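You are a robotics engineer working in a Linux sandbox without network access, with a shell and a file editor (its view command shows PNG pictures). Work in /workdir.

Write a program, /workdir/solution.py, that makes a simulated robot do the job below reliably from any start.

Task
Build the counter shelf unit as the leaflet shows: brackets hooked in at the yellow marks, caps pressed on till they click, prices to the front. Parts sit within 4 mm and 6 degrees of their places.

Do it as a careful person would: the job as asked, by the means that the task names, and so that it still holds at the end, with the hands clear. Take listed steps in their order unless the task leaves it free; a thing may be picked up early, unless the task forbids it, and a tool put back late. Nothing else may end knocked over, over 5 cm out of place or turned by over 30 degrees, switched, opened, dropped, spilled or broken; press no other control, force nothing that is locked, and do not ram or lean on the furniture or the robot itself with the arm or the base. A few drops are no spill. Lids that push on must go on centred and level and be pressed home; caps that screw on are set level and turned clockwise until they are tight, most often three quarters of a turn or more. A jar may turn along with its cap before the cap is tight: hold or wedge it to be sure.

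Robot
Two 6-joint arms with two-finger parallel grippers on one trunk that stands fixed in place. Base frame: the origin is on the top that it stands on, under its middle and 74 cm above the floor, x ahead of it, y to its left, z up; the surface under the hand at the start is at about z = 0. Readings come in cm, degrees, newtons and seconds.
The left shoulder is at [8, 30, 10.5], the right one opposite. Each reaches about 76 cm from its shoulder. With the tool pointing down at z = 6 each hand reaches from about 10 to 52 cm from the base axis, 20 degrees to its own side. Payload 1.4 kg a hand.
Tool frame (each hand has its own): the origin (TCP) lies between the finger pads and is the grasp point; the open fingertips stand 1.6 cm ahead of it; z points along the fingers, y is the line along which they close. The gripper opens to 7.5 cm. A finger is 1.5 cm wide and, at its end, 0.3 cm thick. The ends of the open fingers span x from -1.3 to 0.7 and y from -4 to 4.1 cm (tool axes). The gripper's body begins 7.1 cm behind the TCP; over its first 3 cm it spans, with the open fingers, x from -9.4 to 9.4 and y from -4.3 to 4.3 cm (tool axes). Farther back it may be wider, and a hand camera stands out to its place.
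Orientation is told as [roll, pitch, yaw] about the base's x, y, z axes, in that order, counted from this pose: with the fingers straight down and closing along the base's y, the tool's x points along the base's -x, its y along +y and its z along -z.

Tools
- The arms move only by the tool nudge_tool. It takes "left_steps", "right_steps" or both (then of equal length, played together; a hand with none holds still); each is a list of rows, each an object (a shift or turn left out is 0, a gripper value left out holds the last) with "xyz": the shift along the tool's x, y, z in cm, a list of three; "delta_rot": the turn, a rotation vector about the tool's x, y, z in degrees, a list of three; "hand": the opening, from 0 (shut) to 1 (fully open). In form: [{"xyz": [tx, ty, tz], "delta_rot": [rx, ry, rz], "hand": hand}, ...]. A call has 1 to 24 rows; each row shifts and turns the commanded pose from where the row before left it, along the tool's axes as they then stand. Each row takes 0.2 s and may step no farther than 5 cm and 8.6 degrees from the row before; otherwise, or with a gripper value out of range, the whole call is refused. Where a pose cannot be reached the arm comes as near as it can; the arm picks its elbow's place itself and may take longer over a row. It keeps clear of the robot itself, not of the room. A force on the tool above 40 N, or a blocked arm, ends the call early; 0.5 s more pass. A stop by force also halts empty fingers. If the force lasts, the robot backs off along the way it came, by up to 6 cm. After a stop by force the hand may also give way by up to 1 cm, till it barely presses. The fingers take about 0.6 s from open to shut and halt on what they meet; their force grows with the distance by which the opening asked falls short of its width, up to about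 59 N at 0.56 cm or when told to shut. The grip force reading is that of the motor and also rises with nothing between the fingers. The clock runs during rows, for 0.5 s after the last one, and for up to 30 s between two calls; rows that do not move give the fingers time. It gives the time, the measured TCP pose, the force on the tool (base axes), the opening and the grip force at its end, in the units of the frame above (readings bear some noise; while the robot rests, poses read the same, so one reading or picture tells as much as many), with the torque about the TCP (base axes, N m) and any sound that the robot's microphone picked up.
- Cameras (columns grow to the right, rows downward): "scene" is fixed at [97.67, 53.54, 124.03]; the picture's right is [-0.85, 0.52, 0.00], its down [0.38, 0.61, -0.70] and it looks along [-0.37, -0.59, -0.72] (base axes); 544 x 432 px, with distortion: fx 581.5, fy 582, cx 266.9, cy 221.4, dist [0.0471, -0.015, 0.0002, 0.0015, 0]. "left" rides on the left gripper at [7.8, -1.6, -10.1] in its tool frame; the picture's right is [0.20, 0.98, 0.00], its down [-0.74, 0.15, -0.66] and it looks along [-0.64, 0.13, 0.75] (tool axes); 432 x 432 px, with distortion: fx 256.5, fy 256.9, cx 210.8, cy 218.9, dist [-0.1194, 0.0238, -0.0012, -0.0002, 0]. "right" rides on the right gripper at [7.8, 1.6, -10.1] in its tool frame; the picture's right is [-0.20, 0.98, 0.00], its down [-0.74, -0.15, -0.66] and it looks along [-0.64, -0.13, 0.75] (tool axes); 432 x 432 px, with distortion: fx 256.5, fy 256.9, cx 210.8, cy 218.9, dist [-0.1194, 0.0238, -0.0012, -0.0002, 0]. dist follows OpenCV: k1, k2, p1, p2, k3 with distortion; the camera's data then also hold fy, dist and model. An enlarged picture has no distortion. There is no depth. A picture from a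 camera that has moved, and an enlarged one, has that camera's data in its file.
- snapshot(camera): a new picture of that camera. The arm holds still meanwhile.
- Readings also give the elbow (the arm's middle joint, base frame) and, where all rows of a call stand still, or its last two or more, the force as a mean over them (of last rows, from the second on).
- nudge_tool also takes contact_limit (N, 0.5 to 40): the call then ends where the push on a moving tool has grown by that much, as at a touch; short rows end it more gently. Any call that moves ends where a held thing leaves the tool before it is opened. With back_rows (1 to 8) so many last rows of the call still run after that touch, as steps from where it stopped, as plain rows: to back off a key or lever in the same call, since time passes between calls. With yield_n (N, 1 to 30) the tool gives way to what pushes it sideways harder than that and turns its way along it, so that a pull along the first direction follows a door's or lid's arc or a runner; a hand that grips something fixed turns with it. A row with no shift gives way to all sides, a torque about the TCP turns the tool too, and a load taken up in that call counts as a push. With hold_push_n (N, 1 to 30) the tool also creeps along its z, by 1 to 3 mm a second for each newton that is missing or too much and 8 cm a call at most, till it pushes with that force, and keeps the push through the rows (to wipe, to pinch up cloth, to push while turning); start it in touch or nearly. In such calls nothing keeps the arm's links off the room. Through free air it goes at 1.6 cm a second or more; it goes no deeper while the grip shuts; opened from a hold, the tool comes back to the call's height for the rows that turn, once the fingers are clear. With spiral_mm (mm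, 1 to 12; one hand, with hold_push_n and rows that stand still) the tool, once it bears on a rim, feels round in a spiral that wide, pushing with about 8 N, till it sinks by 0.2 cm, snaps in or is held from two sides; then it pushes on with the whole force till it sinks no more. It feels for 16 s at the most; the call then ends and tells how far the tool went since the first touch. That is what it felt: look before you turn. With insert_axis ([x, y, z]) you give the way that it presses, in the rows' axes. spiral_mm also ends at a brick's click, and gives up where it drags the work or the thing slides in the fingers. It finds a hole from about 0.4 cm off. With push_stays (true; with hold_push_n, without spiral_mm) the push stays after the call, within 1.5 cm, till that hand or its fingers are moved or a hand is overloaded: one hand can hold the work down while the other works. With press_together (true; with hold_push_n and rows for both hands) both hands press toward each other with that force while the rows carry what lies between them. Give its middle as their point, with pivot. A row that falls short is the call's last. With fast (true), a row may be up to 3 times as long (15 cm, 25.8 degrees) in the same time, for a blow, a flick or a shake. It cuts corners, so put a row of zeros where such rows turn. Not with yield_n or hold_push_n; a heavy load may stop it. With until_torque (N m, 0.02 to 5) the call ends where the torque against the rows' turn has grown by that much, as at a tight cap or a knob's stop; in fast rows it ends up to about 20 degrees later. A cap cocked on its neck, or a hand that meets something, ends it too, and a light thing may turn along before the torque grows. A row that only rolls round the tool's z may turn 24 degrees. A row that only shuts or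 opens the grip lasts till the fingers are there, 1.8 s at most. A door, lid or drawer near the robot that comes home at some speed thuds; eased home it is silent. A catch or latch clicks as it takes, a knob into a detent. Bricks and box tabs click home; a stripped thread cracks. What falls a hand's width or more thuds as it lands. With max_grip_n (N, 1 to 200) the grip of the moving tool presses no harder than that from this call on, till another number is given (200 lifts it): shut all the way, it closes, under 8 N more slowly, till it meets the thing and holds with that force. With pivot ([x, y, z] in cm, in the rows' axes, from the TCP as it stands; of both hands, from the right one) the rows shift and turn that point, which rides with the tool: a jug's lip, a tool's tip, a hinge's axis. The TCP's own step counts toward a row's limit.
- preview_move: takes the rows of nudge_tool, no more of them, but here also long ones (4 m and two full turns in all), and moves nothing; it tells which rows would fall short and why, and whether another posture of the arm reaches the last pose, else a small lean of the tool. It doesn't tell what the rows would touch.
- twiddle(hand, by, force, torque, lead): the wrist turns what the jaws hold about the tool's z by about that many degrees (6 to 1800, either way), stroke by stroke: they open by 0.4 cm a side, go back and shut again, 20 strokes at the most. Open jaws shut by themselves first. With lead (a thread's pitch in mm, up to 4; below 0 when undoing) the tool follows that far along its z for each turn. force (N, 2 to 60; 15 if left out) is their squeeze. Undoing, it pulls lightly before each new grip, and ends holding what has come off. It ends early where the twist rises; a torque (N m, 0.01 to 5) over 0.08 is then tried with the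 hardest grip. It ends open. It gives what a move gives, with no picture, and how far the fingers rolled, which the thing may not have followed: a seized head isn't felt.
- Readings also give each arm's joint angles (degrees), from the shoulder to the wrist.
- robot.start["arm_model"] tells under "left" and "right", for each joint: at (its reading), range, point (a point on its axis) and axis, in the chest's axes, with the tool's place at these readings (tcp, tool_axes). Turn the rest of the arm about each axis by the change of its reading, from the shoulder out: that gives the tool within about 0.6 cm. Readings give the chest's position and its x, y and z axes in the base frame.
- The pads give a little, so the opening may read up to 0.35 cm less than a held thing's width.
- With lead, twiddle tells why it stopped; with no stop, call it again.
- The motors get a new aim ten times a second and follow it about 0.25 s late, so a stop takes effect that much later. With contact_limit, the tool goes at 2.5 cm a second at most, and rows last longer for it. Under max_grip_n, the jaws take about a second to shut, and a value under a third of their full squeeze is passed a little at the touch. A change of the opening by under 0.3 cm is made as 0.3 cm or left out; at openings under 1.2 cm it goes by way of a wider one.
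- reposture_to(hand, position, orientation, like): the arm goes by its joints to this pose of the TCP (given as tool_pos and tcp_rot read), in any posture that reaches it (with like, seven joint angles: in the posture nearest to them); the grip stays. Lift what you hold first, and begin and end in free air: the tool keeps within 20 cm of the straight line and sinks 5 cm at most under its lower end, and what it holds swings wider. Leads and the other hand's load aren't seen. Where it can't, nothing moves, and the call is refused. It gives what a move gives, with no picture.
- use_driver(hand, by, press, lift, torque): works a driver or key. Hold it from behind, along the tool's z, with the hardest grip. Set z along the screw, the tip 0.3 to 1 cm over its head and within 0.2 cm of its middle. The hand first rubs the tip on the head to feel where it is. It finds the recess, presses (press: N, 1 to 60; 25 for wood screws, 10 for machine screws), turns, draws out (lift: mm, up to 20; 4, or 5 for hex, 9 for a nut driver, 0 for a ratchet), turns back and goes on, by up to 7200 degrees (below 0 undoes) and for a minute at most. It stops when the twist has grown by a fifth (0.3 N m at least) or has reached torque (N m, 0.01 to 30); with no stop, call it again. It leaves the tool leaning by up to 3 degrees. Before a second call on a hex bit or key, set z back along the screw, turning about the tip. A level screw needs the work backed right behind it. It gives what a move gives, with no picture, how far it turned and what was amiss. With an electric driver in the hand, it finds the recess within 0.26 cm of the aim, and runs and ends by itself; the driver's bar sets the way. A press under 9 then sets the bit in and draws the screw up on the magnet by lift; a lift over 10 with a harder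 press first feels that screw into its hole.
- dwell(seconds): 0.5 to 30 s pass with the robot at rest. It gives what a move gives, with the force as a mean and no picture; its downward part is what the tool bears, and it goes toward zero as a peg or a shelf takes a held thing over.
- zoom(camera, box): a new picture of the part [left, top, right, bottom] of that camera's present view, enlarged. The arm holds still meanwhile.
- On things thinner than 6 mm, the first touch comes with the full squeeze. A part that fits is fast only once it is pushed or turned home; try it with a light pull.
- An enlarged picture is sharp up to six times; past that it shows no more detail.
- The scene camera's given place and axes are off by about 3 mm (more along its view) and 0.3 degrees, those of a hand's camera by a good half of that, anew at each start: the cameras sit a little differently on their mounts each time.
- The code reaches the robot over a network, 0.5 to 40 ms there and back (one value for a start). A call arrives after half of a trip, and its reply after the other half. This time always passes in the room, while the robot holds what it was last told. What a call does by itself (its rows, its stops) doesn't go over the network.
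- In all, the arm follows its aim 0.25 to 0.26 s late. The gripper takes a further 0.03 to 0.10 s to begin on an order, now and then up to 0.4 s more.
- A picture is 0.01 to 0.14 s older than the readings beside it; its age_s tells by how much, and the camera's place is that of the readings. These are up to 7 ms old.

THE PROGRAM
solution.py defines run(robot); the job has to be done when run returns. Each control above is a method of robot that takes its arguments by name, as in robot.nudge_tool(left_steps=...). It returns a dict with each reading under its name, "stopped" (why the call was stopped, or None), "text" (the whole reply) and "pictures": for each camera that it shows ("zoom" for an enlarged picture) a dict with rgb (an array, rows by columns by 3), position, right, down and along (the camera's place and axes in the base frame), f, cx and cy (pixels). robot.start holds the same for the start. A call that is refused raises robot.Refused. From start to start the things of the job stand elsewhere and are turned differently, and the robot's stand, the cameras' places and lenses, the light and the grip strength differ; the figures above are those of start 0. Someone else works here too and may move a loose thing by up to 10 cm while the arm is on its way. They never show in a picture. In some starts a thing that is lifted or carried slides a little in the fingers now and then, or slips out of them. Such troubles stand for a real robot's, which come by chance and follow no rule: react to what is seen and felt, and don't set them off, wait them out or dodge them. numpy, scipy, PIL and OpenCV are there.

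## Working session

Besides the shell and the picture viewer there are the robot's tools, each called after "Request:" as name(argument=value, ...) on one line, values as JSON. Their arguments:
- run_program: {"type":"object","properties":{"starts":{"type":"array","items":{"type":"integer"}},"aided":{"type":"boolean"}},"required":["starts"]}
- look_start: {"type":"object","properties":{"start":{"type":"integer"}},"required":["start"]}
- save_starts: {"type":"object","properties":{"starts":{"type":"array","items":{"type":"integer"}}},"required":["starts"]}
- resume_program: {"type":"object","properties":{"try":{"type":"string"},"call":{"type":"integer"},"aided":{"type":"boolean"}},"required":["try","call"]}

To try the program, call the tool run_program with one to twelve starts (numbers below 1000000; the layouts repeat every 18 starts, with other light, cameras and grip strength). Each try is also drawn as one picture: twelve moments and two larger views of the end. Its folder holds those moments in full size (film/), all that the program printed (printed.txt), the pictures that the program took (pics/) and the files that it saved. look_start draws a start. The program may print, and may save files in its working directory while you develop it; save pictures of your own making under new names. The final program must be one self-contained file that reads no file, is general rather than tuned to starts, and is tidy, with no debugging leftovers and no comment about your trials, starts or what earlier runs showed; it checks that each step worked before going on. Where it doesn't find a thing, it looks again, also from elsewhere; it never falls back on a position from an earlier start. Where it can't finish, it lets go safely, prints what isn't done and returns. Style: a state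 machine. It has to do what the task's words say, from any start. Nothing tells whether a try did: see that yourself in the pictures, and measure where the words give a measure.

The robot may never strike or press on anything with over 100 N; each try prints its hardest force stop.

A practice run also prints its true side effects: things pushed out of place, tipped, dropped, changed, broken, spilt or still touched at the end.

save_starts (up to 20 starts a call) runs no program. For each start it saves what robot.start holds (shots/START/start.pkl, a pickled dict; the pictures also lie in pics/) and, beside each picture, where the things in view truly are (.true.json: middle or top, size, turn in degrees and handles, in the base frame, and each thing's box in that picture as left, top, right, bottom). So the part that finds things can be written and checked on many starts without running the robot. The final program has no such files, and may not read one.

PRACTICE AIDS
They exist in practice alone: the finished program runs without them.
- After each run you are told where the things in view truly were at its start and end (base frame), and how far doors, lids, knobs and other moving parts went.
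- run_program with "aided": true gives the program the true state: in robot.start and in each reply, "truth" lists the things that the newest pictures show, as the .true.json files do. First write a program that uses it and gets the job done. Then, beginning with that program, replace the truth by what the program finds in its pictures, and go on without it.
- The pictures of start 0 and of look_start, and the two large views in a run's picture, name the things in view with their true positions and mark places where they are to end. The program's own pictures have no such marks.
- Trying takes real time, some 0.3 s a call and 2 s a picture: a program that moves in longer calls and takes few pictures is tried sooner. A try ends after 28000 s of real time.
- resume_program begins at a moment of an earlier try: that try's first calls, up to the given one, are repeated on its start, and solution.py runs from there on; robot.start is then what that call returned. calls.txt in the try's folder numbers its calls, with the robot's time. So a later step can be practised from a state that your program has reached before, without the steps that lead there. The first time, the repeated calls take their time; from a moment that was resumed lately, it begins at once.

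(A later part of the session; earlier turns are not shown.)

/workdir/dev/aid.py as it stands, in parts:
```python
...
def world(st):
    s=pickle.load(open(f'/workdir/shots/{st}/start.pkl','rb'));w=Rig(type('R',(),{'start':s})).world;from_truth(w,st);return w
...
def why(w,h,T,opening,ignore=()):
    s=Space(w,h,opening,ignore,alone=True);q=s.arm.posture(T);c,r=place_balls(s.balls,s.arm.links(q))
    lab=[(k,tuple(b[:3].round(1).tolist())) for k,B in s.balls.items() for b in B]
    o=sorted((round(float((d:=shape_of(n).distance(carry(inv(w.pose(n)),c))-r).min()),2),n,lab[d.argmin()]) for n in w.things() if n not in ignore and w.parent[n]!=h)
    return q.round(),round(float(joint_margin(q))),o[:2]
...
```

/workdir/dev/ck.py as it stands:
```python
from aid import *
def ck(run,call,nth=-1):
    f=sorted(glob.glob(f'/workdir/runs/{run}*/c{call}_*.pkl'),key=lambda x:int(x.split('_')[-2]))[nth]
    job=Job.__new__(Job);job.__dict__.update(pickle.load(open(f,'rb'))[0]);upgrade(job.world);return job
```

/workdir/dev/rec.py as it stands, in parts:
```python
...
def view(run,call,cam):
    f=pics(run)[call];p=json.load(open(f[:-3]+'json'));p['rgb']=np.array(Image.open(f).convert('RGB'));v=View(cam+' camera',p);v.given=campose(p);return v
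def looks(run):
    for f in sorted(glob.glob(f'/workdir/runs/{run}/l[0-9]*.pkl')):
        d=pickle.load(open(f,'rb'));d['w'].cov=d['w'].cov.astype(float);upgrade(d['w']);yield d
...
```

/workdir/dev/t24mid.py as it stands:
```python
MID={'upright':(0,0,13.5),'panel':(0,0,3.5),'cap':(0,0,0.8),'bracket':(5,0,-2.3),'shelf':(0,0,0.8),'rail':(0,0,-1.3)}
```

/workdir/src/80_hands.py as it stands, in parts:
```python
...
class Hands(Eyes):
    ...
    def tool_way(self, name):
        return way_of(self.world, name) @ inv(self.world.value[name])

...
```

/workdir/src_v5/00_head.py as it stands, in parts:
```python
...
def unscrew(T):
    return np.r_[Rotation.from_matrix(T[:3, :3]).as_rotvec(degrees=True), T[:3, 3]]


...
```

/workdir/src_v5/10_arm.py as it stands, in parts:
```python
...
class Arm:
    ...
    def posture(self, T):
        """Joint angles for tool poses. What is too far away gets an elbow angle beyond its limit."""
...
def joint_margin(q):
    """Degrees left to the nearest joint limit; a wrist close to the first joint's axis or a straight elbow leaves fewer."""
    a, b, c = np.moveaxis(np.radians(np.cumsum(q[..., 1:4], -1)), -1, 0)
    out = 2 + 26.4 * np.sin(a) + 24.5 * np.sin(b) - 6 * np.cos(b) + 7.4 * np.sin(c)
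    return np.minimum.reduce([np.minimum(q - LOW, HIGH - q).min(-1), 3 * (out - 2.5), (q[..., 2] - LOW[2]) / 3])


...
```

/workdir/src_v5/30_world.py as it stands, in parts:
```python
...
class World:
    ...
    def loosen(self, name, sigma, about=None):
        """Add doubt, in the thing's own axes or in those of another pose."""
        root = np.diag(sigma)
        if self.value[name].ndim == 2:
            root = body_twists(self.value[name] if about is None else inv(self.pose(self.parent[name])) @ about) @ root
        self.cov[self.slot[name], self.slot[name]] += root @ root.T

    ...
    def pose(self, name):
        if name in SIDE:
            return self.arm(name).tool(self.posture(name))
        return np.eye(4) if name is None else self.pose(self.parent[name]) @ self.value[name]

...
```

```bash
cd /workdir && cat > dev/t41.py <<'E'
import glob,sys,collections,numpy as np
D=collections.defaultdict(list)
for f in glob.glob(f'runs/{sys.argv[1]}*/log.txt'):
    for l in open(f):
        if l.startswith('=='): k=l.split("'")[1].split()[0] if "'" in l else ''
        p=l.split()
        if p[0]=='gl' and p[2]=='pick': D[k].append(float(p[7]))
for k,v in D.items(): print(k,len(v),'%.2f +- %.2f'%(np.mean(v),np.std(v)))
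E
python dev/t41.py 064; ./lr 064_start155 600 690 | cut -c1-150
```

```text
upright 22 -0.52 +- 0.19
panel 33 -0.10 +- 0.35
cap 23 -0.04 +- 0.35
bracket 44 -0.13 +- 0.24
shelf 22 -0.57 +- 0.31
rail 22 -0.00 +- 0.39
== 618 enter cap 1 t906 cpu140
 adv 619 F0.0 part 0.09 -0.01 1.24 | -0.6 -0.1 0.2
 adv 620 F0.0 part 0.05 0.08 0.86 | -0.1 0.0 0.1
 adv 621 F0.0 part -0.03 -0.15 0.22 | 0.1 0.1 -0.1
 see 624 cap 1 93/95 moved 0.14 -0.04 0.01 0.07 0.05 -0.04
== 624 seat cap 1 t911 cpu141
 sea 625 F10.0 part 0.12 -0.13 -0.06 | -0.0 -0.2 0.1
 sea 626 F18.0 part 0.18 -0.05 -0.30 | 0.4 -0.4 0.3
 ! 627 None heard: snap
 sea 627 F23.0 part 0.22 -0.06 -0.70 | 1.2 -0.2 0.3
 sea 628 F0.0 part -0.03 -0.24 0.05 | -0.5 0.6 0.1
== 628 release cap 1 t919 cpu141
== 630 inspect cap 1 t923 cpu141
 see 633 cap 1 98/95 moved -0.58 -0.04 -0.23 -0.02 0.06 -0.00
== 633 pick cap 2 t923 cpu142
 reach right cap 2 0. 0. 1. 0. 0. -25. 23. 46. 68. 76. 35. 105.
 see 641 cap 2 83/84 78/84 83/84 83/89 moved 0.14 0.04 0.37 0.00 -0.01 -0.00
Truth 641 rail 1 in rack off by -0. 1.7 -0. at 46.5, 1.4, 1.7 tilt 0
 see 646 cap 2 88/79 88/81 85/89 88/94 moved 0.42 0.15 -0.20 -0.07 -0.07 0.11
 gl 647 reach r err -0.09 -0.07 0.04 | -0.27 0.25 0.34 F 1. 1. -0. 
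 grip 648 right 2.83 50.8
 gl 649 pick r err 0.06 0.08 -0.06 | 0.05 -0.05 0.08 F -2. -0. 0. 
== 649 bring cap 2 t948 cpu146
 see 651 cap 2 82/94 81/79 83/91 83/96 moved -1.40 -1.00 0.37 0.65 -0.53 0.13
Truth 651 shelf 2 in board off by -0.9 0.7 -0.1 at 36.5, -61.7, 2.3 tilt 0
Truth 651 shelf 1 in board off by -0.9 0.7 -0. at 36.5, -49.3, 2.3 tilt 0
Truth 651 cap 2 in right off by -0.1 0.8 0.2 at 48.6, -19.2, 4.3 tilt 0
== 651 offer cap 2 t948 cpu147
 see 660 cap 2 71/66 68/68 73/67 72/69 moved -1.03 -0.36 0.25 0.07 0.09 -0.08
 see 668 cap 2 67/58 68/58 72/61 66/60 moved 2.07 0.58 0.25 -0.01 0.02 0.01
== 668 enter cap 2 t984 cpu159
 adv 669 F0.0 part 0.10 -0.14 1.15 | 0.1 0.0 -0.1
 adv 670 F0.0 part 0.08 -0.06 0.73 | 0.1 -0.1 -0.1
 adv 671 F0.0 part 0.00 -0.16 0.46 | 0.4 -0.1 -0.0
 adv 672 F0.0 part 0.11 -0.05 0.31 | 0.4 -0.2 -0.1
 see 675 cap 2 61/62 64/62 65/71 64/63 FAILED
 see 675 cap 2 38/62 47/60 46/59 61/62 66/62 60/62 50/63 45/61 51/61 40/61 50/62 46/62 51/61 36/62 59/62 43/61 51/62 50/60 49/61 FAILED
enter: the cap 2 is not where it was thought to be
== 675 recover cap 2 t993 cpu172
 gl 676 recover r err 0.01 0.07 -0.18 | -0.24 0.15 0.23 F 1. 1. 0. 
== 676 bring cap 2 t1008 cpu172
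 see 678 cap 2 68/84 69/84 67/84 67/84 FAILED
 see 678 cap 2 38/86 33/86 57/82 67/84 69/84 64/85 67/84 38/84 57/84 46/84 52/84 42/84 56/84 44/84 62/84 43/84 54/83 45/84 43/84 FAILED
bring: the cap 2 is not where it was thought to be
== 678 recover cap 2 t1008 cpu180
== 678 bring cap 2 t1008 cpu180
 see 680 cap 2 73/83 73/84 73/83 73/83 moved 1.30 0.33 0.04 -0.11 0.03 -0.04
== 680 offer cap 2 t1008 cpu181
 see 690 cap 2 79/88 79/88 79/88 79/90 moved -0.71 -0.48 0.10 0.04 0.05 0.04
Truth 690 rail 2 in rack off by 0.2 1.6 -0. at 46.2, 4.6, 1.7 tilt 0
 see 696 cap 2 82/92 85/92 82/91 82/92 moved -0.94 0.23 -0.28 0.16 -0.03 -0.05
 see 700 cap 2 81/92 81/92 81/92 81/92 moved -0.12 0.23 -0.10 -0.02 -0.00 -0.01
```

```bash
cd /workdir && ./v 064_start155 641 651 668; cat src/40_vision.py; cat dev/rec.py
```

```text
# ---------------------------------------------------------------- fitting shapes to pictures

class View:
    """A picture, with the lens that took it."""

    def __init__(self, camera, picture):
        self.camera, self.rgb = camera, picture['rgb']
        self.image = cv2.GaussianBlur(self.rgb.astype(np.float32), (0, 0), 0.7)
        self.size = np.array(self.rgb.shape[1::-1])
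        self.focal = np.array([picture['f'], picture.get('fy', picture['f'])])
        self.centre = np.array([picture['cx'], picture['cy']])
        self.dist = np.zeros(5) if picture.get('dist') is None else np.array(picture['dist'])
        smooth = cv2.blur(self.image, (1, 7))
        self.grain = max(np.median(norm(smooth[:, 2:] - smooth[:, :-2])) / 2, 0.15)

    def pixels(self, points):
        """Pixels of points in the camera's axes; far outside the picture for what lies out of sight."""
        flat = points[..., :2] / np.maximum(points[..., 2:], 1e-3)
        x, y = np.moveaxis(flat.clip(-3, 3), -1, 0)
        k1, k2, p1, p2, k3 = self.dist
        r = x * x + y * y
        scale = np.where(r < 1.6 * norm(self.size / 2 / self.focal) ** 2, 1 + r * (k1 + r * (k2 + r * k3)), 1)
        return np.stack([x * scale + 2 * p1 * x * y + p2 * (r + 2 * x * x),
                         y * scale + 2 * p2 * x * y + p1 * (r + 2 * y * y)], -1) * self.focal + self.centre

    def shows(self, pixels, rim=4):
        return ((pixels > rim) & (pixels < self.size - 1 - rim)).all(-1)

    def colours(self, pixels):
        pixels = pixels.astype(np.float32)
        return cv2.remap(self.image, pixels[..., 0], pixels[..., 1], cv2.INTER_LINEAR, borderMode=cv2.BORDER_REPLICATE)

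    def steps_across(self, pixels, normals, reach):
        """The clearest steps of colour along each normal: their offsets in pixels and their weights."""
        offsets = np.arange(-reach - 2, reach + 3)
        line = pixels[:, None] + offsets[:, None] * normals[:, None]
        along = (normals[:, ::-1] * (1, -1))[:, None]
        profile = np.mean([self.colours(line + t * along) for t in (-3, -1.5, 0, 1.5, 3)], axis=0)
        slope = norm(profile[:, 2:] - profile[:, :-2]) / 2
        before, here, after = slope[:, :-2], slope[:, 1:-1], slope[:, 2:]
        strength = np.maximum(here - 2.5 * self.grain, 0) * ((here > before) & (here >= after))
        weights = strength / (strength + 2 * self.grain + 0.01 * profile[:, 2:-2].mean(2))
        places = offsets[2:-2] + (0.5 * (after - before) / np.maximum(2 * here - before - after, 1e-6)).clip(-1, 1)
        best = np.argsort(-weights, axis=1)[:, :min(2 + reach // 5, 8)]
        return np.take_along_axis(places, best, 1), np.take_along_axis(weights, best, 1)


class Outline:
    """The visible edge points of some things in a view, and how far each moves across its edge per unknown."""

    def __init__(self, world, view, names, spacing=6):
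        camera, camera_twists = world.frame(view.camera)
        eye, back, rows, self.twists = camera[:3, 3], inv(camera), [], []
        for number, name in enumerate(names):
            shape, (T, twists) = shape_of(name), world.frame(name)
            k = np.flatnonzero(shape.facing(carry(inv(T), eye)))
            pixels = view.pixels(carry(back @ T, shape.points[k]))
            run = view.pixels(carry(back @ T, shape.points[k] + Shape.STEP * shape.tangents[k])) - pixels
            stride = 2 ** np.round(np.log2(spacing / (norm(run) + 1e-3))).clip(0, 8)
            long_enough = (shape.inset[k] * norm(run) / Shape.STEP > 2) | name.startswith('cap')
            keep = view.shows(pixels) & (shape.rank[k] % stride == 0) & long_enough
            k = k[keep]
            rows.append(np.c_[carry(T, shape.points[k]), carry(T, shape.points[k] + 0.02 * shape.outward[k]), pixels[keep],
                              unit(run[keep])[:, ::-1] * (1, -1), np.full(len(k), number), shape.edge[k]])
            self.twists.append(twists - camera_twists)
        rows = np.concatenate(rows)
        rows = rows[~world.hidden(eye, rows[:, 3:6])]
        self.points, self.pixels, self.normals = rows[:, :3], rows[:, 6:8], rows[:, 8:10]
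        self.owner, self.edge = rows[:, 10].astype(int), rows[:, 11].astype(int)
        self.pull = np.stack([((view.pixels(carry(back, self.points + 0.01 * e)) - self.pixels) * self.normals).sum(1) / 0.01
                              for e in np.eye(3)], 1)
        moments = np.c_[np.cross(self.points, self.pull), self.pull]
        self.slopes = np.concatenate([moments[self.owner == n] @ twists for n, twists in enumerate(self.twists)])
        _, which, counts = np.unique(self.owner * 10000 + self.edge, return_inverse=True, return_counts=True)
        self.blur = np.hypot(1.0, 0.025 * norm(self.pull))
        self.variance = 0.3 ** 2 + (0.2 ** 2 + (0.015 * norm(self.pull)) ** 2) * np.maximum(counts[which] / 2, 1)
        self.say = np.zeros(len(rows))  # the few points on a long thing's ends count nearly as much as those on its sides
        for number in set(self.owner):
            normals = self.normals[self.owner == number]
            self.say[self.owner == number] = (normals @ inv(normals.T @ normals + (12 + 0.05 * len(normals)) * np.eye(2)) * normals).sum(1)


def fit(world, views, names, others=()):
    """Fit the edges of some things, and of others round them, to the views. Give both groups' shares of edges met."""
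    before = dict(world.value)
    values, vectors = np.linalg.eigh(world.cov)
    root = vectors * np.sqrt(values.clip(0))
    state = np.zeros(len(root))
    for stage in range(3):
        outlines = [(view, Outline(world, view, [*names, *others], 6 if stage else 10)) for view in views]
        outlines = [(view, o) for view, o in outlines if len(o.points)]
        if sum(len(o.points) for _, o in outlines) < 8:
            return np.zeros(2)
        slopes, blur, variance, say, owner = (np.concatenate([getattr(o, key) for _, o in outlines])
                                              for key in ('slopes', 'blur', 'variance', 'say', 'owner'))
        say = say[:, None] * np.c_[owner < len(names), owner >= len(names)]
        say /= say.sum(0) + 0.02
        slopes = slopes @ root
        values, basis = np.linalg.eigh(slopes.T @ (slopes / variance[:, None]))
        basis = basis[:, values >= min(0.01, values.max())]
        slopes = slopes @ basis
        doubt = np.percentile(norm(slopes), 80)
        reach = int(np.clip(3 * doubt + 3, 5, (90, 10, 5)[stage]))
        places, weights = map(np.concatenate, zip(*[view.steps_across(o.pixels, o.normals, reach) for view, o in outlines]))
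        origin = basis.T @ state
        count = (32, 4, 1)[stage]
        steps = RNG.normal(size=(count, len(origin))) * (np.arange(count) > 3)[:, None]
        widths = reach / 3 * 0.5 ** (np.arange(count) % 4)
        for shrink in (1, 1, 0.7, 0.5, 0.35, 0.25, 0.15, 0.1, 0, 0, 0):
            width = np.maximum(widths[:, None] * shrink, blur)
            misses = places - (steps @ slopes.T)[..., None]
            nearness = weights * np.exp(-0.5 * (misses / width[..., None]) ** 2)
            match = nearness.max(2)
            aims = places[np.arange(len(places)), nearness.argmax(2)]
            trust = match / (match + 0.25) / (variance * width / blur)
            info = (slopes.T * trust[:, None]) @ slopes + np.eye(len(origin))
            steps = np.linalg.solve(info, ((trust * aims) @ slopes - origin)[..., None])[..., 0]
        best = np.argmax(match @ say.sum(1) * min(len(places), 200) - 0.5 * ((steps + origin) ** 2).sum(1))
        state = state + basis @ steps[best]
        world.value = dict(before)
        world.shift(root @ state)
    gain = root @ basis
    world.cov = world.cov - gain @ (np.eye(len(origin)) - np.linalg.inv(info[best])) @ gain.T
    return (match[best] > 0.15) @ say


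def recognise(world, views, names, others=(), doubt=lambda: None, guesses=((),), need=0.7):
    """Fit under one guess after the other, till the edges are met. A later guess must do clearly better to be taken."""
    before, best, record = (world.value, world.cov), None, 0.0
    for guess in guesses:
        world.value, world.cov = dict(before[0]), before[1].copy()
        doubt(*guess)
        own, rest = fit(world, views, names, others)
        if own >= need and own + rest > record + 0.05:
            best, record = (world.value, world.cov), own + rest
            if own > 0.88 and not 0 < rest < 0.8:
                break
    world.value, world.cov = best or before
    return best is not None
from t22 import *
from t24mid import MID
MID['base']=(0,0,2.55)
_P={}
def pics(run):
    if run not in _P:
        calls=[int(l.split()[0]) for l in open(f'/workdir/runs/{run}/calls.txt') if l.split()[-1] in('zoom','snapshot')]
        fs=sorted((f for f in glob.glob(f'/workdir/runs/{run}/pics/*.png') if '/000_' not in f),key=lambda f:int(f.split('/')[-1].split('_')[0]))
        assert len(calls)==len(fs),(len(calls),len(fs));_P[run]=dict(zip(calls,fs))
    return _P[run]
def view(run,call,cam):
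    f=pics(run)[call];p=json.load(open(f[:-3]+'json'));p['rgb']=np.array(Image.open(f).convert('RGB'));v=View(cam+' camera',p);v.given=campose(p);return v
def looks(run):
    for f in sorted(glob.glob(f'/workdir/runs/{run}/l[0-9]*.pkl')):
        d=pickle.load(open(f,'rb'));d['w'].cov=d['w'].cov.astype(float);upgrade(d['w']);yield d
def to_truth(w,truth):
    for root in [n for n in kit(w) if w.parent[n] is None]:
        A,B,Y=[],[],[]
        for n in [root]+w.riders(root):
            T=[t for t in truth if KIND.get(t['name'])==kind_of(n)]
            if T:
                p=carry(w.pose(n),MID[kind_of(n)]);t=min(T,key=lambda t:norm(t['centre']-p))
                if norm(t['centre']-p)<1.7: A.append(p[0]+1j*p[1]);B.append(t['centre'][0]+1j*t['centre'][1]);Y.append((t['yaw']-yaw_of(w.pose(n))+45)%90-45)
        if not A: w.value.pop(root) if not w.riders(root) else None;continue
        A,B=np.array(A),np.array(B);a=np.angle(((B-B.mean())*(A-A.mean()).conj()).sum()+30*np.exp(1j*np.radians(Y[0])))
        w.value[root]=at(B.mean().real,B.mean().imag)@turn(2,np.degrees(a))@at(-A.mean().real,-A.mean().imag)@w.value[root]
```

View /workdir/tmp/a.png

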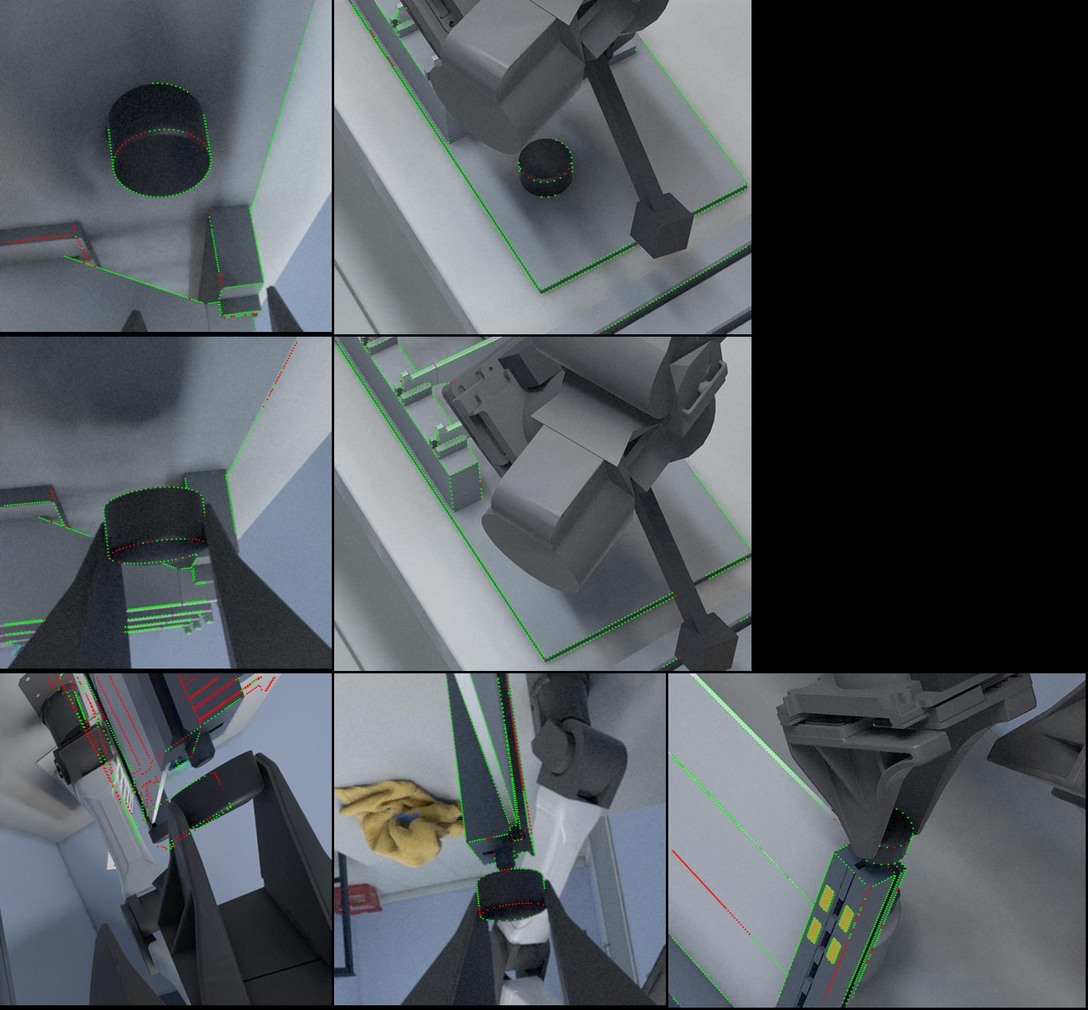

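```bash
cd /workdir && cat > /tmp/t.py <<'E'
import sys;sys.path.insert(0,'/workdir/dev')
from rec import *
run='064_start155'
for d in looks(run):
    if d['n'] in (657,665,687):
        vs=[view(run,d['n']+1+i,c) for i,c in enumerate(d['cameras'])];w0=d['w'];print(d['n'],w0.joints['left'].round(),w0.value['left zeros'].round(1),w0.value['left play'].round(1))
        for a in (0,.3,.3,1,1,2,2):
            w=copy.deepcopy(w0);w.loosen('left zeros',.7*a*ZEROS_SPREAD);w.loosen('left play',2*a*PLAY)
            s=fit(w,vs[:1],kit(w));print(a,s.round(2),unscrew(inv(w0.pose('left camera'))@w.pose('left camera')).round(2))
print(PLAY,ZEROS_SPREAD)
E
python /tmp/t.py; ./lr 064_start155 700 760 | grep see | cut -c1-120
```

```text
657 [-103.  -49.  105.   72.   -7.   36.] [-0.9 -0.4  0.  -5.9 -2.   1.7] [-0.  0.  0.  0.  0.  0.]
0 [0.48 0.  ] [-0.11 -0.59 -0.55 -0.1  -0.06  0.23]
0.3 [0.51 0.  ] [ 0.5   0.78 -1.33 -0.33  0.06 -0.18]
0.3 [0.75 0.  ] [-1.94  0.76 -1.2  -0.21  0.29  0.13]
1 [0.54 0.  ] [ 0.78 -1.23 -0.53 -0.07  0.16 -0.44]
1 [0.38 0.  ] [ 2.08 -2.39 -0.99 -0.19 -0.1  -0.39]
2 [0.53 0.  ] [ 0.1   2.52 -3.12 -0.55  0.61  0.02]
2 [0.61 0.  ] [-0.97  3.07 -0.83 -0.26  0.38 -0.12]
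665 [-103.  -49.  105.   72.   -7.   36.] [-0.9 -0.4 -0.2 -5.8 -2.   1.7] [ 0.2  0.1 -0.5  0.6 -0.  -0.4]
0 [0.37 0.  ] [ 0.05 -0.12 -0.01  0.    0.01 -0.  ]
0.3 [0.43 0.  ] [ 0.27 -0.34 -0.52 -0.17 -0.01 -0.01]
0.3 [0.47 0.  ] [ 0.01  0.5  -1.18 -0.29  0.04 -0.04]
1 [0.48 0.  ] [ 0.22 -0.57 -0.85  0.01  0.66 -0.75]
1 [0.48 0.  ] [-1.11 -1.52 -1.76 -0.33 -0.14  0.23]
2 [0.49 0.  ] [ 0.17 -0.55 -0.91 -0.    0.71 -0.86]
2 [0.49 0.  ] [ 0.17 -0.55 -0.91 -0.    0.71 -0.86]
687 [  2. -31. 114.  74.  73. -54.] [-0.8 -0.  -0.2 -5.6 -1.5  3.3] [ 0.  0. -0.  0.  0. -0.]
0 [0.87 0.  ] [-0.4   0.54 -0.6  -0.18 -0.01  0.03]
0.3 [0.87 0.  ] [-0.26  0.55 -0.48 -0.14  0.03 -0.05]
0.3 [0.88 0.  ] [-0.24  0.53 -0.48 -0.12  0.05 -0.03]
1 [0.88 0.  ] [-0.2   0.54 -0.49 -0.12  0.11 -0.03]
1 [0.88 0.  ] [-0.2   0.54 -0.49 -0.12  0.11 -0.03]
2 [0.88 0.  ] [-0.19  0.56 -0.44 -0.17  0.12 -0.05]
2 [0.88 0.  ] [-0.46  0.32 -0.92  0.12  0.07 -0.25]
[0.17 0.15 0.15 0.25 0.25 0.3 ] [0.8 0.5 0.5 2.2 2.2 2.6]
 see 707 cap 2 73/92 76/91 74/92 74/91 moved 0.08 -0.12 0.01 0.05 0.02 0.01
 see 715 cap 2 89/92 moved 0.38 -1.87 0.37 0.03 0.04 -0.01
 see 723 bracket 1 92/93 moved 0.08 -0.23 0.13 -0.00 0.06 0.00
 see 725 bracket 1 75/91 73/91 75/91 75/92 moved 0.01 0.04 -0.02 0.00 0.00 -0.00
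 see 730 bracket 1 87/93 87/93 87/93 87/93 moved -0.29 -0.18 0.06 -0.09 0.09 0.22
 see 737 bracket 1 97/93 moved 0.22 -0.16 0.30 0.05 -0.17 0.06
 see 741 bracket 1 98/85 moved 0.15 -0.26 0.24 -0.07 -0.02 0.09
 see 747 bracket 1 98/93 moved 0.05 0.47 -0.02 -0.02 0.04 -0.12
 see 755 bracket 1 91/71 90/71 90/70 92/98 moved 0.61 0.18 -0.10 0.06 -0.07 -0.04
 see 760 bracket 1 98/98 moved 0.37 0.20 -0.10 -0.01 0.01 -0.01
```

```bash
cd /workdir && cat > dev/t42.py <<'E'
from ck import *
import re
for f in sorted(glob.glob(f'runs/{sys.argv[1]}*/log.txt')):
    L=open(f).read().split('\n');run=f.split('/')[1]
    for i,l in enumerate(L):
        if l.startswith('==') and l.split()[2]=='enter':
            see=[x for x in L[i-3:i] if x.startswith('  see')]
            if not see: continue
            S=[tuple(map(int,m)) for m in re.findall(r'(\d+)/(\d+)',see[-1])];b=max(S,key=sum) if S else (0,0)
            nxt=[x for x in L[i+1:] if x.startswith('==')][0].split()[2]
            if b[1]<78 or nxt!='seat':
                j=ck(run,int(l.split()[1]));h=OTHER[j.world.parent[j.todo[0]]]
                print(run,l.split()[1],j.todo[0],b,nxt,h,j.world.joints[h].round())
E
python dev/t42.py 064; ./lr 064_start154 690 725 | cut -c1-120;  ./lr 064_start155 835 868 | cut -c1-120
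```

```text
== 707 enter bracket 1 t1023 cpu154
 adv 708 F0.0 part 2.14 0.25 0.49 | 0.9 -1.1 0.0
 w0.20 709 F0.4 part 2.33 0.24 0.38 | 1.1 -1.1 0.1
 w0.35 710 F0.6 part 2.65 0.23 0.29 | 1.2 -1.4 0.3
 w0.50 711 F0.7 part 3.07 0.33 0.20 | 1.4 -1.6 0.0
 w0.30 712 F1.5 part 3.47 0.43 0.06 | 1.5 -1.3 0.2
 w0.30 713 F3.0 part 3.68 0.60 0.04 | 2.0 -1.0 0.2
 see 716 bracket 1 94/96 moved -0.00 -0.17 0.08 0.01 -0.04 -0.01
enter: the bracket 1 does not go in
== 716 recover bracket 1 t1050 cpu156
 gl 717 relax r err 0.01 -0.02 0.01 | 0.06 0.01 0.01 F 0. 0. 1. 
 gl 718 recover r err 0.40 0.08 -0.25 | 0.87 -1.33 0.42 F -1. 0. 0. 
== 718 bring bracket 1 t1054 cpu156
 see 720 bracket 1 93/96 moved 0.09 -0.25 0.26 -0.07 -0.00 0.01
== 720 hand_over bracket 1 t1054 cpu156
 reach left bracket 1 2.5 0. -2.5 0. 180. -60. -39. 37. 90. -23. 14. -95.
 see 730 bracket 1 98/97 moved 0.24 -4.14 0.04 -0.05 -0.09 -0.69
 see 733 bracket 1 95/98 moved 0.11 -0.15 0.13 0.00 -0.01 -0.04
 gl 734 reach l err 0.05 -0.01 -0.04 | -0.11 0.15 0.28 F 1. -2. 0. 
 grip 735 left 0.25 58.1
== 835 bring bracket 2 t1258 cpu244
 see 837 bracket 2 98/94 moved 0.05 0.43 -1.52 0.00 0.24 0.04
== 837 offer bracket 2 t1258 cpu245
 see 846 bracket 2 94/90 moved 0.06 -0.09 1.08 -0.10 -0.13 -0.04
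 see 852 bracket 2 98/87 moved 0.06 0.13 0.10 -0.01 0.06 0.07
== 852 enter bracket 2 t1280 cpu248
 adv 853 F0.0 part 1.41 0.00 0.75 | 0.3 0.3 0.0
 adv 854 F0.0 part 0.84 0.00 1.18 | 0.3 2.5 -0.1
 adv 855 F0.0 part 0.33 0.03 0.88 | 0.4 0.6 0.1
 adv 856 F0.0 part 0.24 -0.14 1.04 | 0.5 3.1 0.7
 w0.20 857 F0.4 part 0.23 -0.10 1.14 | 0.5 3.0 0.3
 w0.35 859 F0.6 part 0.25 -0.01 1.18 | 0.5 2.6 0.4
 w0.50 861 F0.7 part 0.27 -0.06 1.30 | 0.5 4.4 0.2
 see 864 bracket 2 98/87 moved 0.12 -0.53 0.27 0.09 0.02 -0.19
enter: the bracket 2 does not go in
== 864 recover bracket 2 t1309 cpu249
 gl 865 relax l err 0.10 -0.02 -0.18 | 0.26 -0.90 0.12 F 1. 0. 0. 
 gl 866 recover l err -0.08 0.00 -0.26 | 0.26 1.51 -0.20 F 1. 0. 0. 
== 866 bring bracket 2 t1313 cpu249
 see 868 bracket 2 99/97 moved -0.14 0.02 -0.47 -0.08 0.08 0.15Traceback (most recent call last):
  File "/workdir/dev/t42.py", line 3, in <module>
    for f in sorted(glob.glob(f'runs/{sys.argv[1]}*/log.txt')):
                                      ^^^
NameError: name 'sys' is not defined. Did you forget to import 'sys'?
```

```bash
cd /workdir && sed -i 's/^import re$/import re,sys/' dev/t42.py && python dev/t42.py 064; cat > /tmp/t.py <<'E'
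import sys;sys.path.insert(0,'/workdir/dev')
from ck import *
for r,h,cs in (('064_start154','right',(707,716,718)),('064_start155','left',(852,864))):
    for c in cs:
        j=ck(r,c);w=j.world;print(c,w.joints[h].round(1),'order-j',(j.order[h]-w.joints[h]).round(1),'sag',j.sag[h].round(1),why(w,h,w.pose(h),0),j.reply['text'][:300] if 'allow' in j.reply['text'] else '')
        print([ (joint_margin(w.arm(h).posture(T)).round(1),w.arm(h).posture(T).round()) for T in j.tool_way(j.todo[0])])
E
python /tmp/t.py; ./lr 064_start154 660 707 | cut -c1-120; sed -n '700,712p' runs/064_start154/calls.txt | cut -c1-200
```

```text
064_start151 267 upright 1 (91, 92) recover right [ 12.   6. 138.  69. -42.  81.]
064_start154 707 bracket 1 (97, 95) recover left [-29.  -5. 150.  -5.  60. -11.]
064_start155 331 panel 1 (81, 68) seat left [-84. -43. 102.  73. -12. -53.]
064_start155 668 cap 2 (72, 61) recover left [-103.  -49.  105.   72.   -7.   36.]
064_start155 852 bracket 2 (98, 87) recover right [ 26. -13. 109.  75. -44. -15.]
707 [ 32.3  17.5  94.8  87.  -16.1  25.2] order-j [-0.1 -0.3 -0.   0.7 -0.4 -0.1] sag [-0.1 -0.2  0.   1.5 -0.2 -0.1] (array([ 32.,  18.,  95.,  87., -16.,  25.]), 1, [(-0.8, 'mount right', (1, (0.0, 0.0, 0.0))), (0.67, 'base', (6, (5.2, -0.0, 8.5)))]) time_s: 1023.3
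left_tool_pos: [20.54, 4.89, 5.94]
left_tcp_rot: [-63.5, -30.1, -22.8]
left_contact_force: [0.4, 0.2, -0.6]
left_ft_torque: [0.03, -0.03, -0.01]
left_opening: 1.64
left_grasp_force: 0.1
left_joint angles: [29.2, -5.3, 0.0, 150.0, -4.5, 30.2, 11.0]
left_elbow: [5.6, 30.2, 36.81]
right_
[(np.float64(0.0), array([ 32.,  18.,  96.,  88., -16.,  25.])), (np.float64(1.4), array([ 34.,  14., 100.,  87., -17.,  27.])), (np.float64(3.3), array([ 34.,  15., 101.,  85., -17.,  27.]))]
716 [ 30.9  20.6  91.7  86.9 -16.6  23.3] order-j [ 0.1 -0.2 -0.6  0.8 -0.3  0.3] sag [-0.1 -0.2  0.   1.5 -0.2 -0.1] (array([ 31.,  21.,  92.,  87., -16.,  23.]), 1, [(-0.81, 'mount right', (1, (0.0, 0.0, 0.0))), (1.62, 'base', (6, (5.2, -0.0, 8.5)))]) time_s: 1049.6
left_tool_pos: [20.52, 4.89, 5.94]
left_tcp_rot: [-63.5, -30.0, -22.8]
left_contact_force: [-0.1, 0.7, -0.7]
left_ft_torque: [0.01, -0.01, 0.0]
left_opening: 1.64
left_grasp_force: 0.1
left_joint angles: [29.2, -5.3, 0.0, 150.0, -4.5, 30.2, 11.1]
left_elbow: [5.6, 30.2, 36.81]
right_t
[(np.float64(-0.0), array([ 32.,  18.,  95.,  88., -16.,  25.])), (np.float64(1.3), array([ 34.,  15., 100.,  87., -17.,  27.])), (np.float64(3.2), array([ 34.,  15., 101.,  85., -17.,  27.]))]
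718 [ 32.1  17.1  95.1  87.  -16.   24.7] order-j [ 0.1  0.  -0.2  0.7 -0.6  0.5] sag [-0.1 -0.2  0.   1.5 -0.2 -0.1] (array([ 32.,  18.,  96.,  87., -16.,  25.]), 1, [(-0.81, 'mount right', (1, (0.0, 0.0, 0.0))), (0.71, 'base', (6, (5.2, -0.0, 8.5)))]) time_s: 1054.0
left_tool_pos: [20.52, 4.89, 5.94]
left_tcp_rot: [-63.5, -30.0, -22.9]
left_contact_force: [0.1, 0.8, 0.4]
left_ft_torque: [-0.02, 0.02, 0.02]
left_opening: 1.64
left_grasp_force: 0.0
left_joint angles: [29.3, -5.3, 0.0, 150.0, -4.5, 30.2, 11.1]
left_elbow: [5.6, 30.2, 36.81]
right_to
[(np.float64(-0.0), array([ 32.,  18.,  95.,  88., -16.,  25.])), (np.float64(1.3), array([ 34.,  15., 100.,  87., -17.,  27.])), (np.float64(3.2), array([ 34.,  15., 101.,  85., -17.,  27.]))]
852 [ -4.7  21.3 156.4 -80.6  85.6 -92.1] order-j [ 0.1 -0.4 -0.1 -3.   0.2 -0.3] sag [ 0.1 -0.5 -0.1 -1.1  0.2  0.6] (array([ -4.,  22., 157., -80.,  86., -93.]), 2, [(-0.52, 'mount left', (1, (0.0, 0.0, 0.0))), (0.07, 'upright 2', (6, (11.7, 4.7, 0.9)))]) time_s: 1280.2
left_tool_pos: [27.38, 11.26, 10.47]
left_tcp_rot: [-89.4, 9.2, -0.2]
left_contact_force: [0.2, -0.3, -0.5]
left_ft_torque: [0.03, 0.05, 0.0]
left_opening: 2.11
left_grasp_force: 51.0
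left_joint angles: [4.7, 21.3, 0.0, 156.4, -80.6, 4.4, 92.1]
left_elbow: [17.5, 29.11, 35.11]
right_t
[(np.float64(2.3), array([ -5.,  22., 157., -83.,  86., -94.])), (np.float64(2.4), array([ -5.,  21., 161., -86.,  85., -94.])), (np.float64(-0.8), array([ -5.,  24., 161., -89.,  85., -94.]))]
864 [ -5.1  20.4 159.9 -81.2  85.1 -93.4] order-j [-0.1 -0.6  0.1 -5.6  0.9  0.3] sag [ 0.1 -0.5 -0.1 -1.1  0.2  0.6] (array([ -5.,  21., 160., -81.,  85., -94.]), 3, [(-1.4, 'upright 2', (6, (11.6, 4.8, 0.9))), (-0.52, 'mount left', (1, (0.0, 0.0, 0.0)))]) time_s: 1308.6
left_tool_pos: [25.91, 11.23, 10.26]
left_tcp_rot: [-89.2, 12.7, -0.1]
left_contact_force: [1.7, 1.7, 0.4]
left_ft_torque: [0.04, 0.07, -0.03]
left_opening: 2.11
left_grasp_force: 51.1
left_joint angles: [5.1, 20.5, 0.0, 160.0, -81.2, 4.9, 93.4]
left_elbow: [17.19, 29.01, 35.21]
right
[(np.float64(2.4), array([ -5.,  23., 157., -84.,  86., -95.])), (np.float64(1.1), array([ -5.,  21., 161., -87.,  85., -95.])), (np.float64(-2.2), array([ -5.,  25., 161., -90.,  85., -95.]))]
700 1015.4 s zoom
701 1015.4 s zoom
702 1017.6 s nudge_tool
703 1018.7 s nudge_tool
704 1019.9 s nudge_tool
705 1021.0 s nudge_tool
706 1022.2 s nudge_tool
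707 1023.3 s nudge_tool
708 1024.9 s nudge_tool
709 1029.8 s nudge_tool
710 1034.8 s nudge_tool
711 1039.7 s nudge_tool
712 1044.7 s nudge_tool
```

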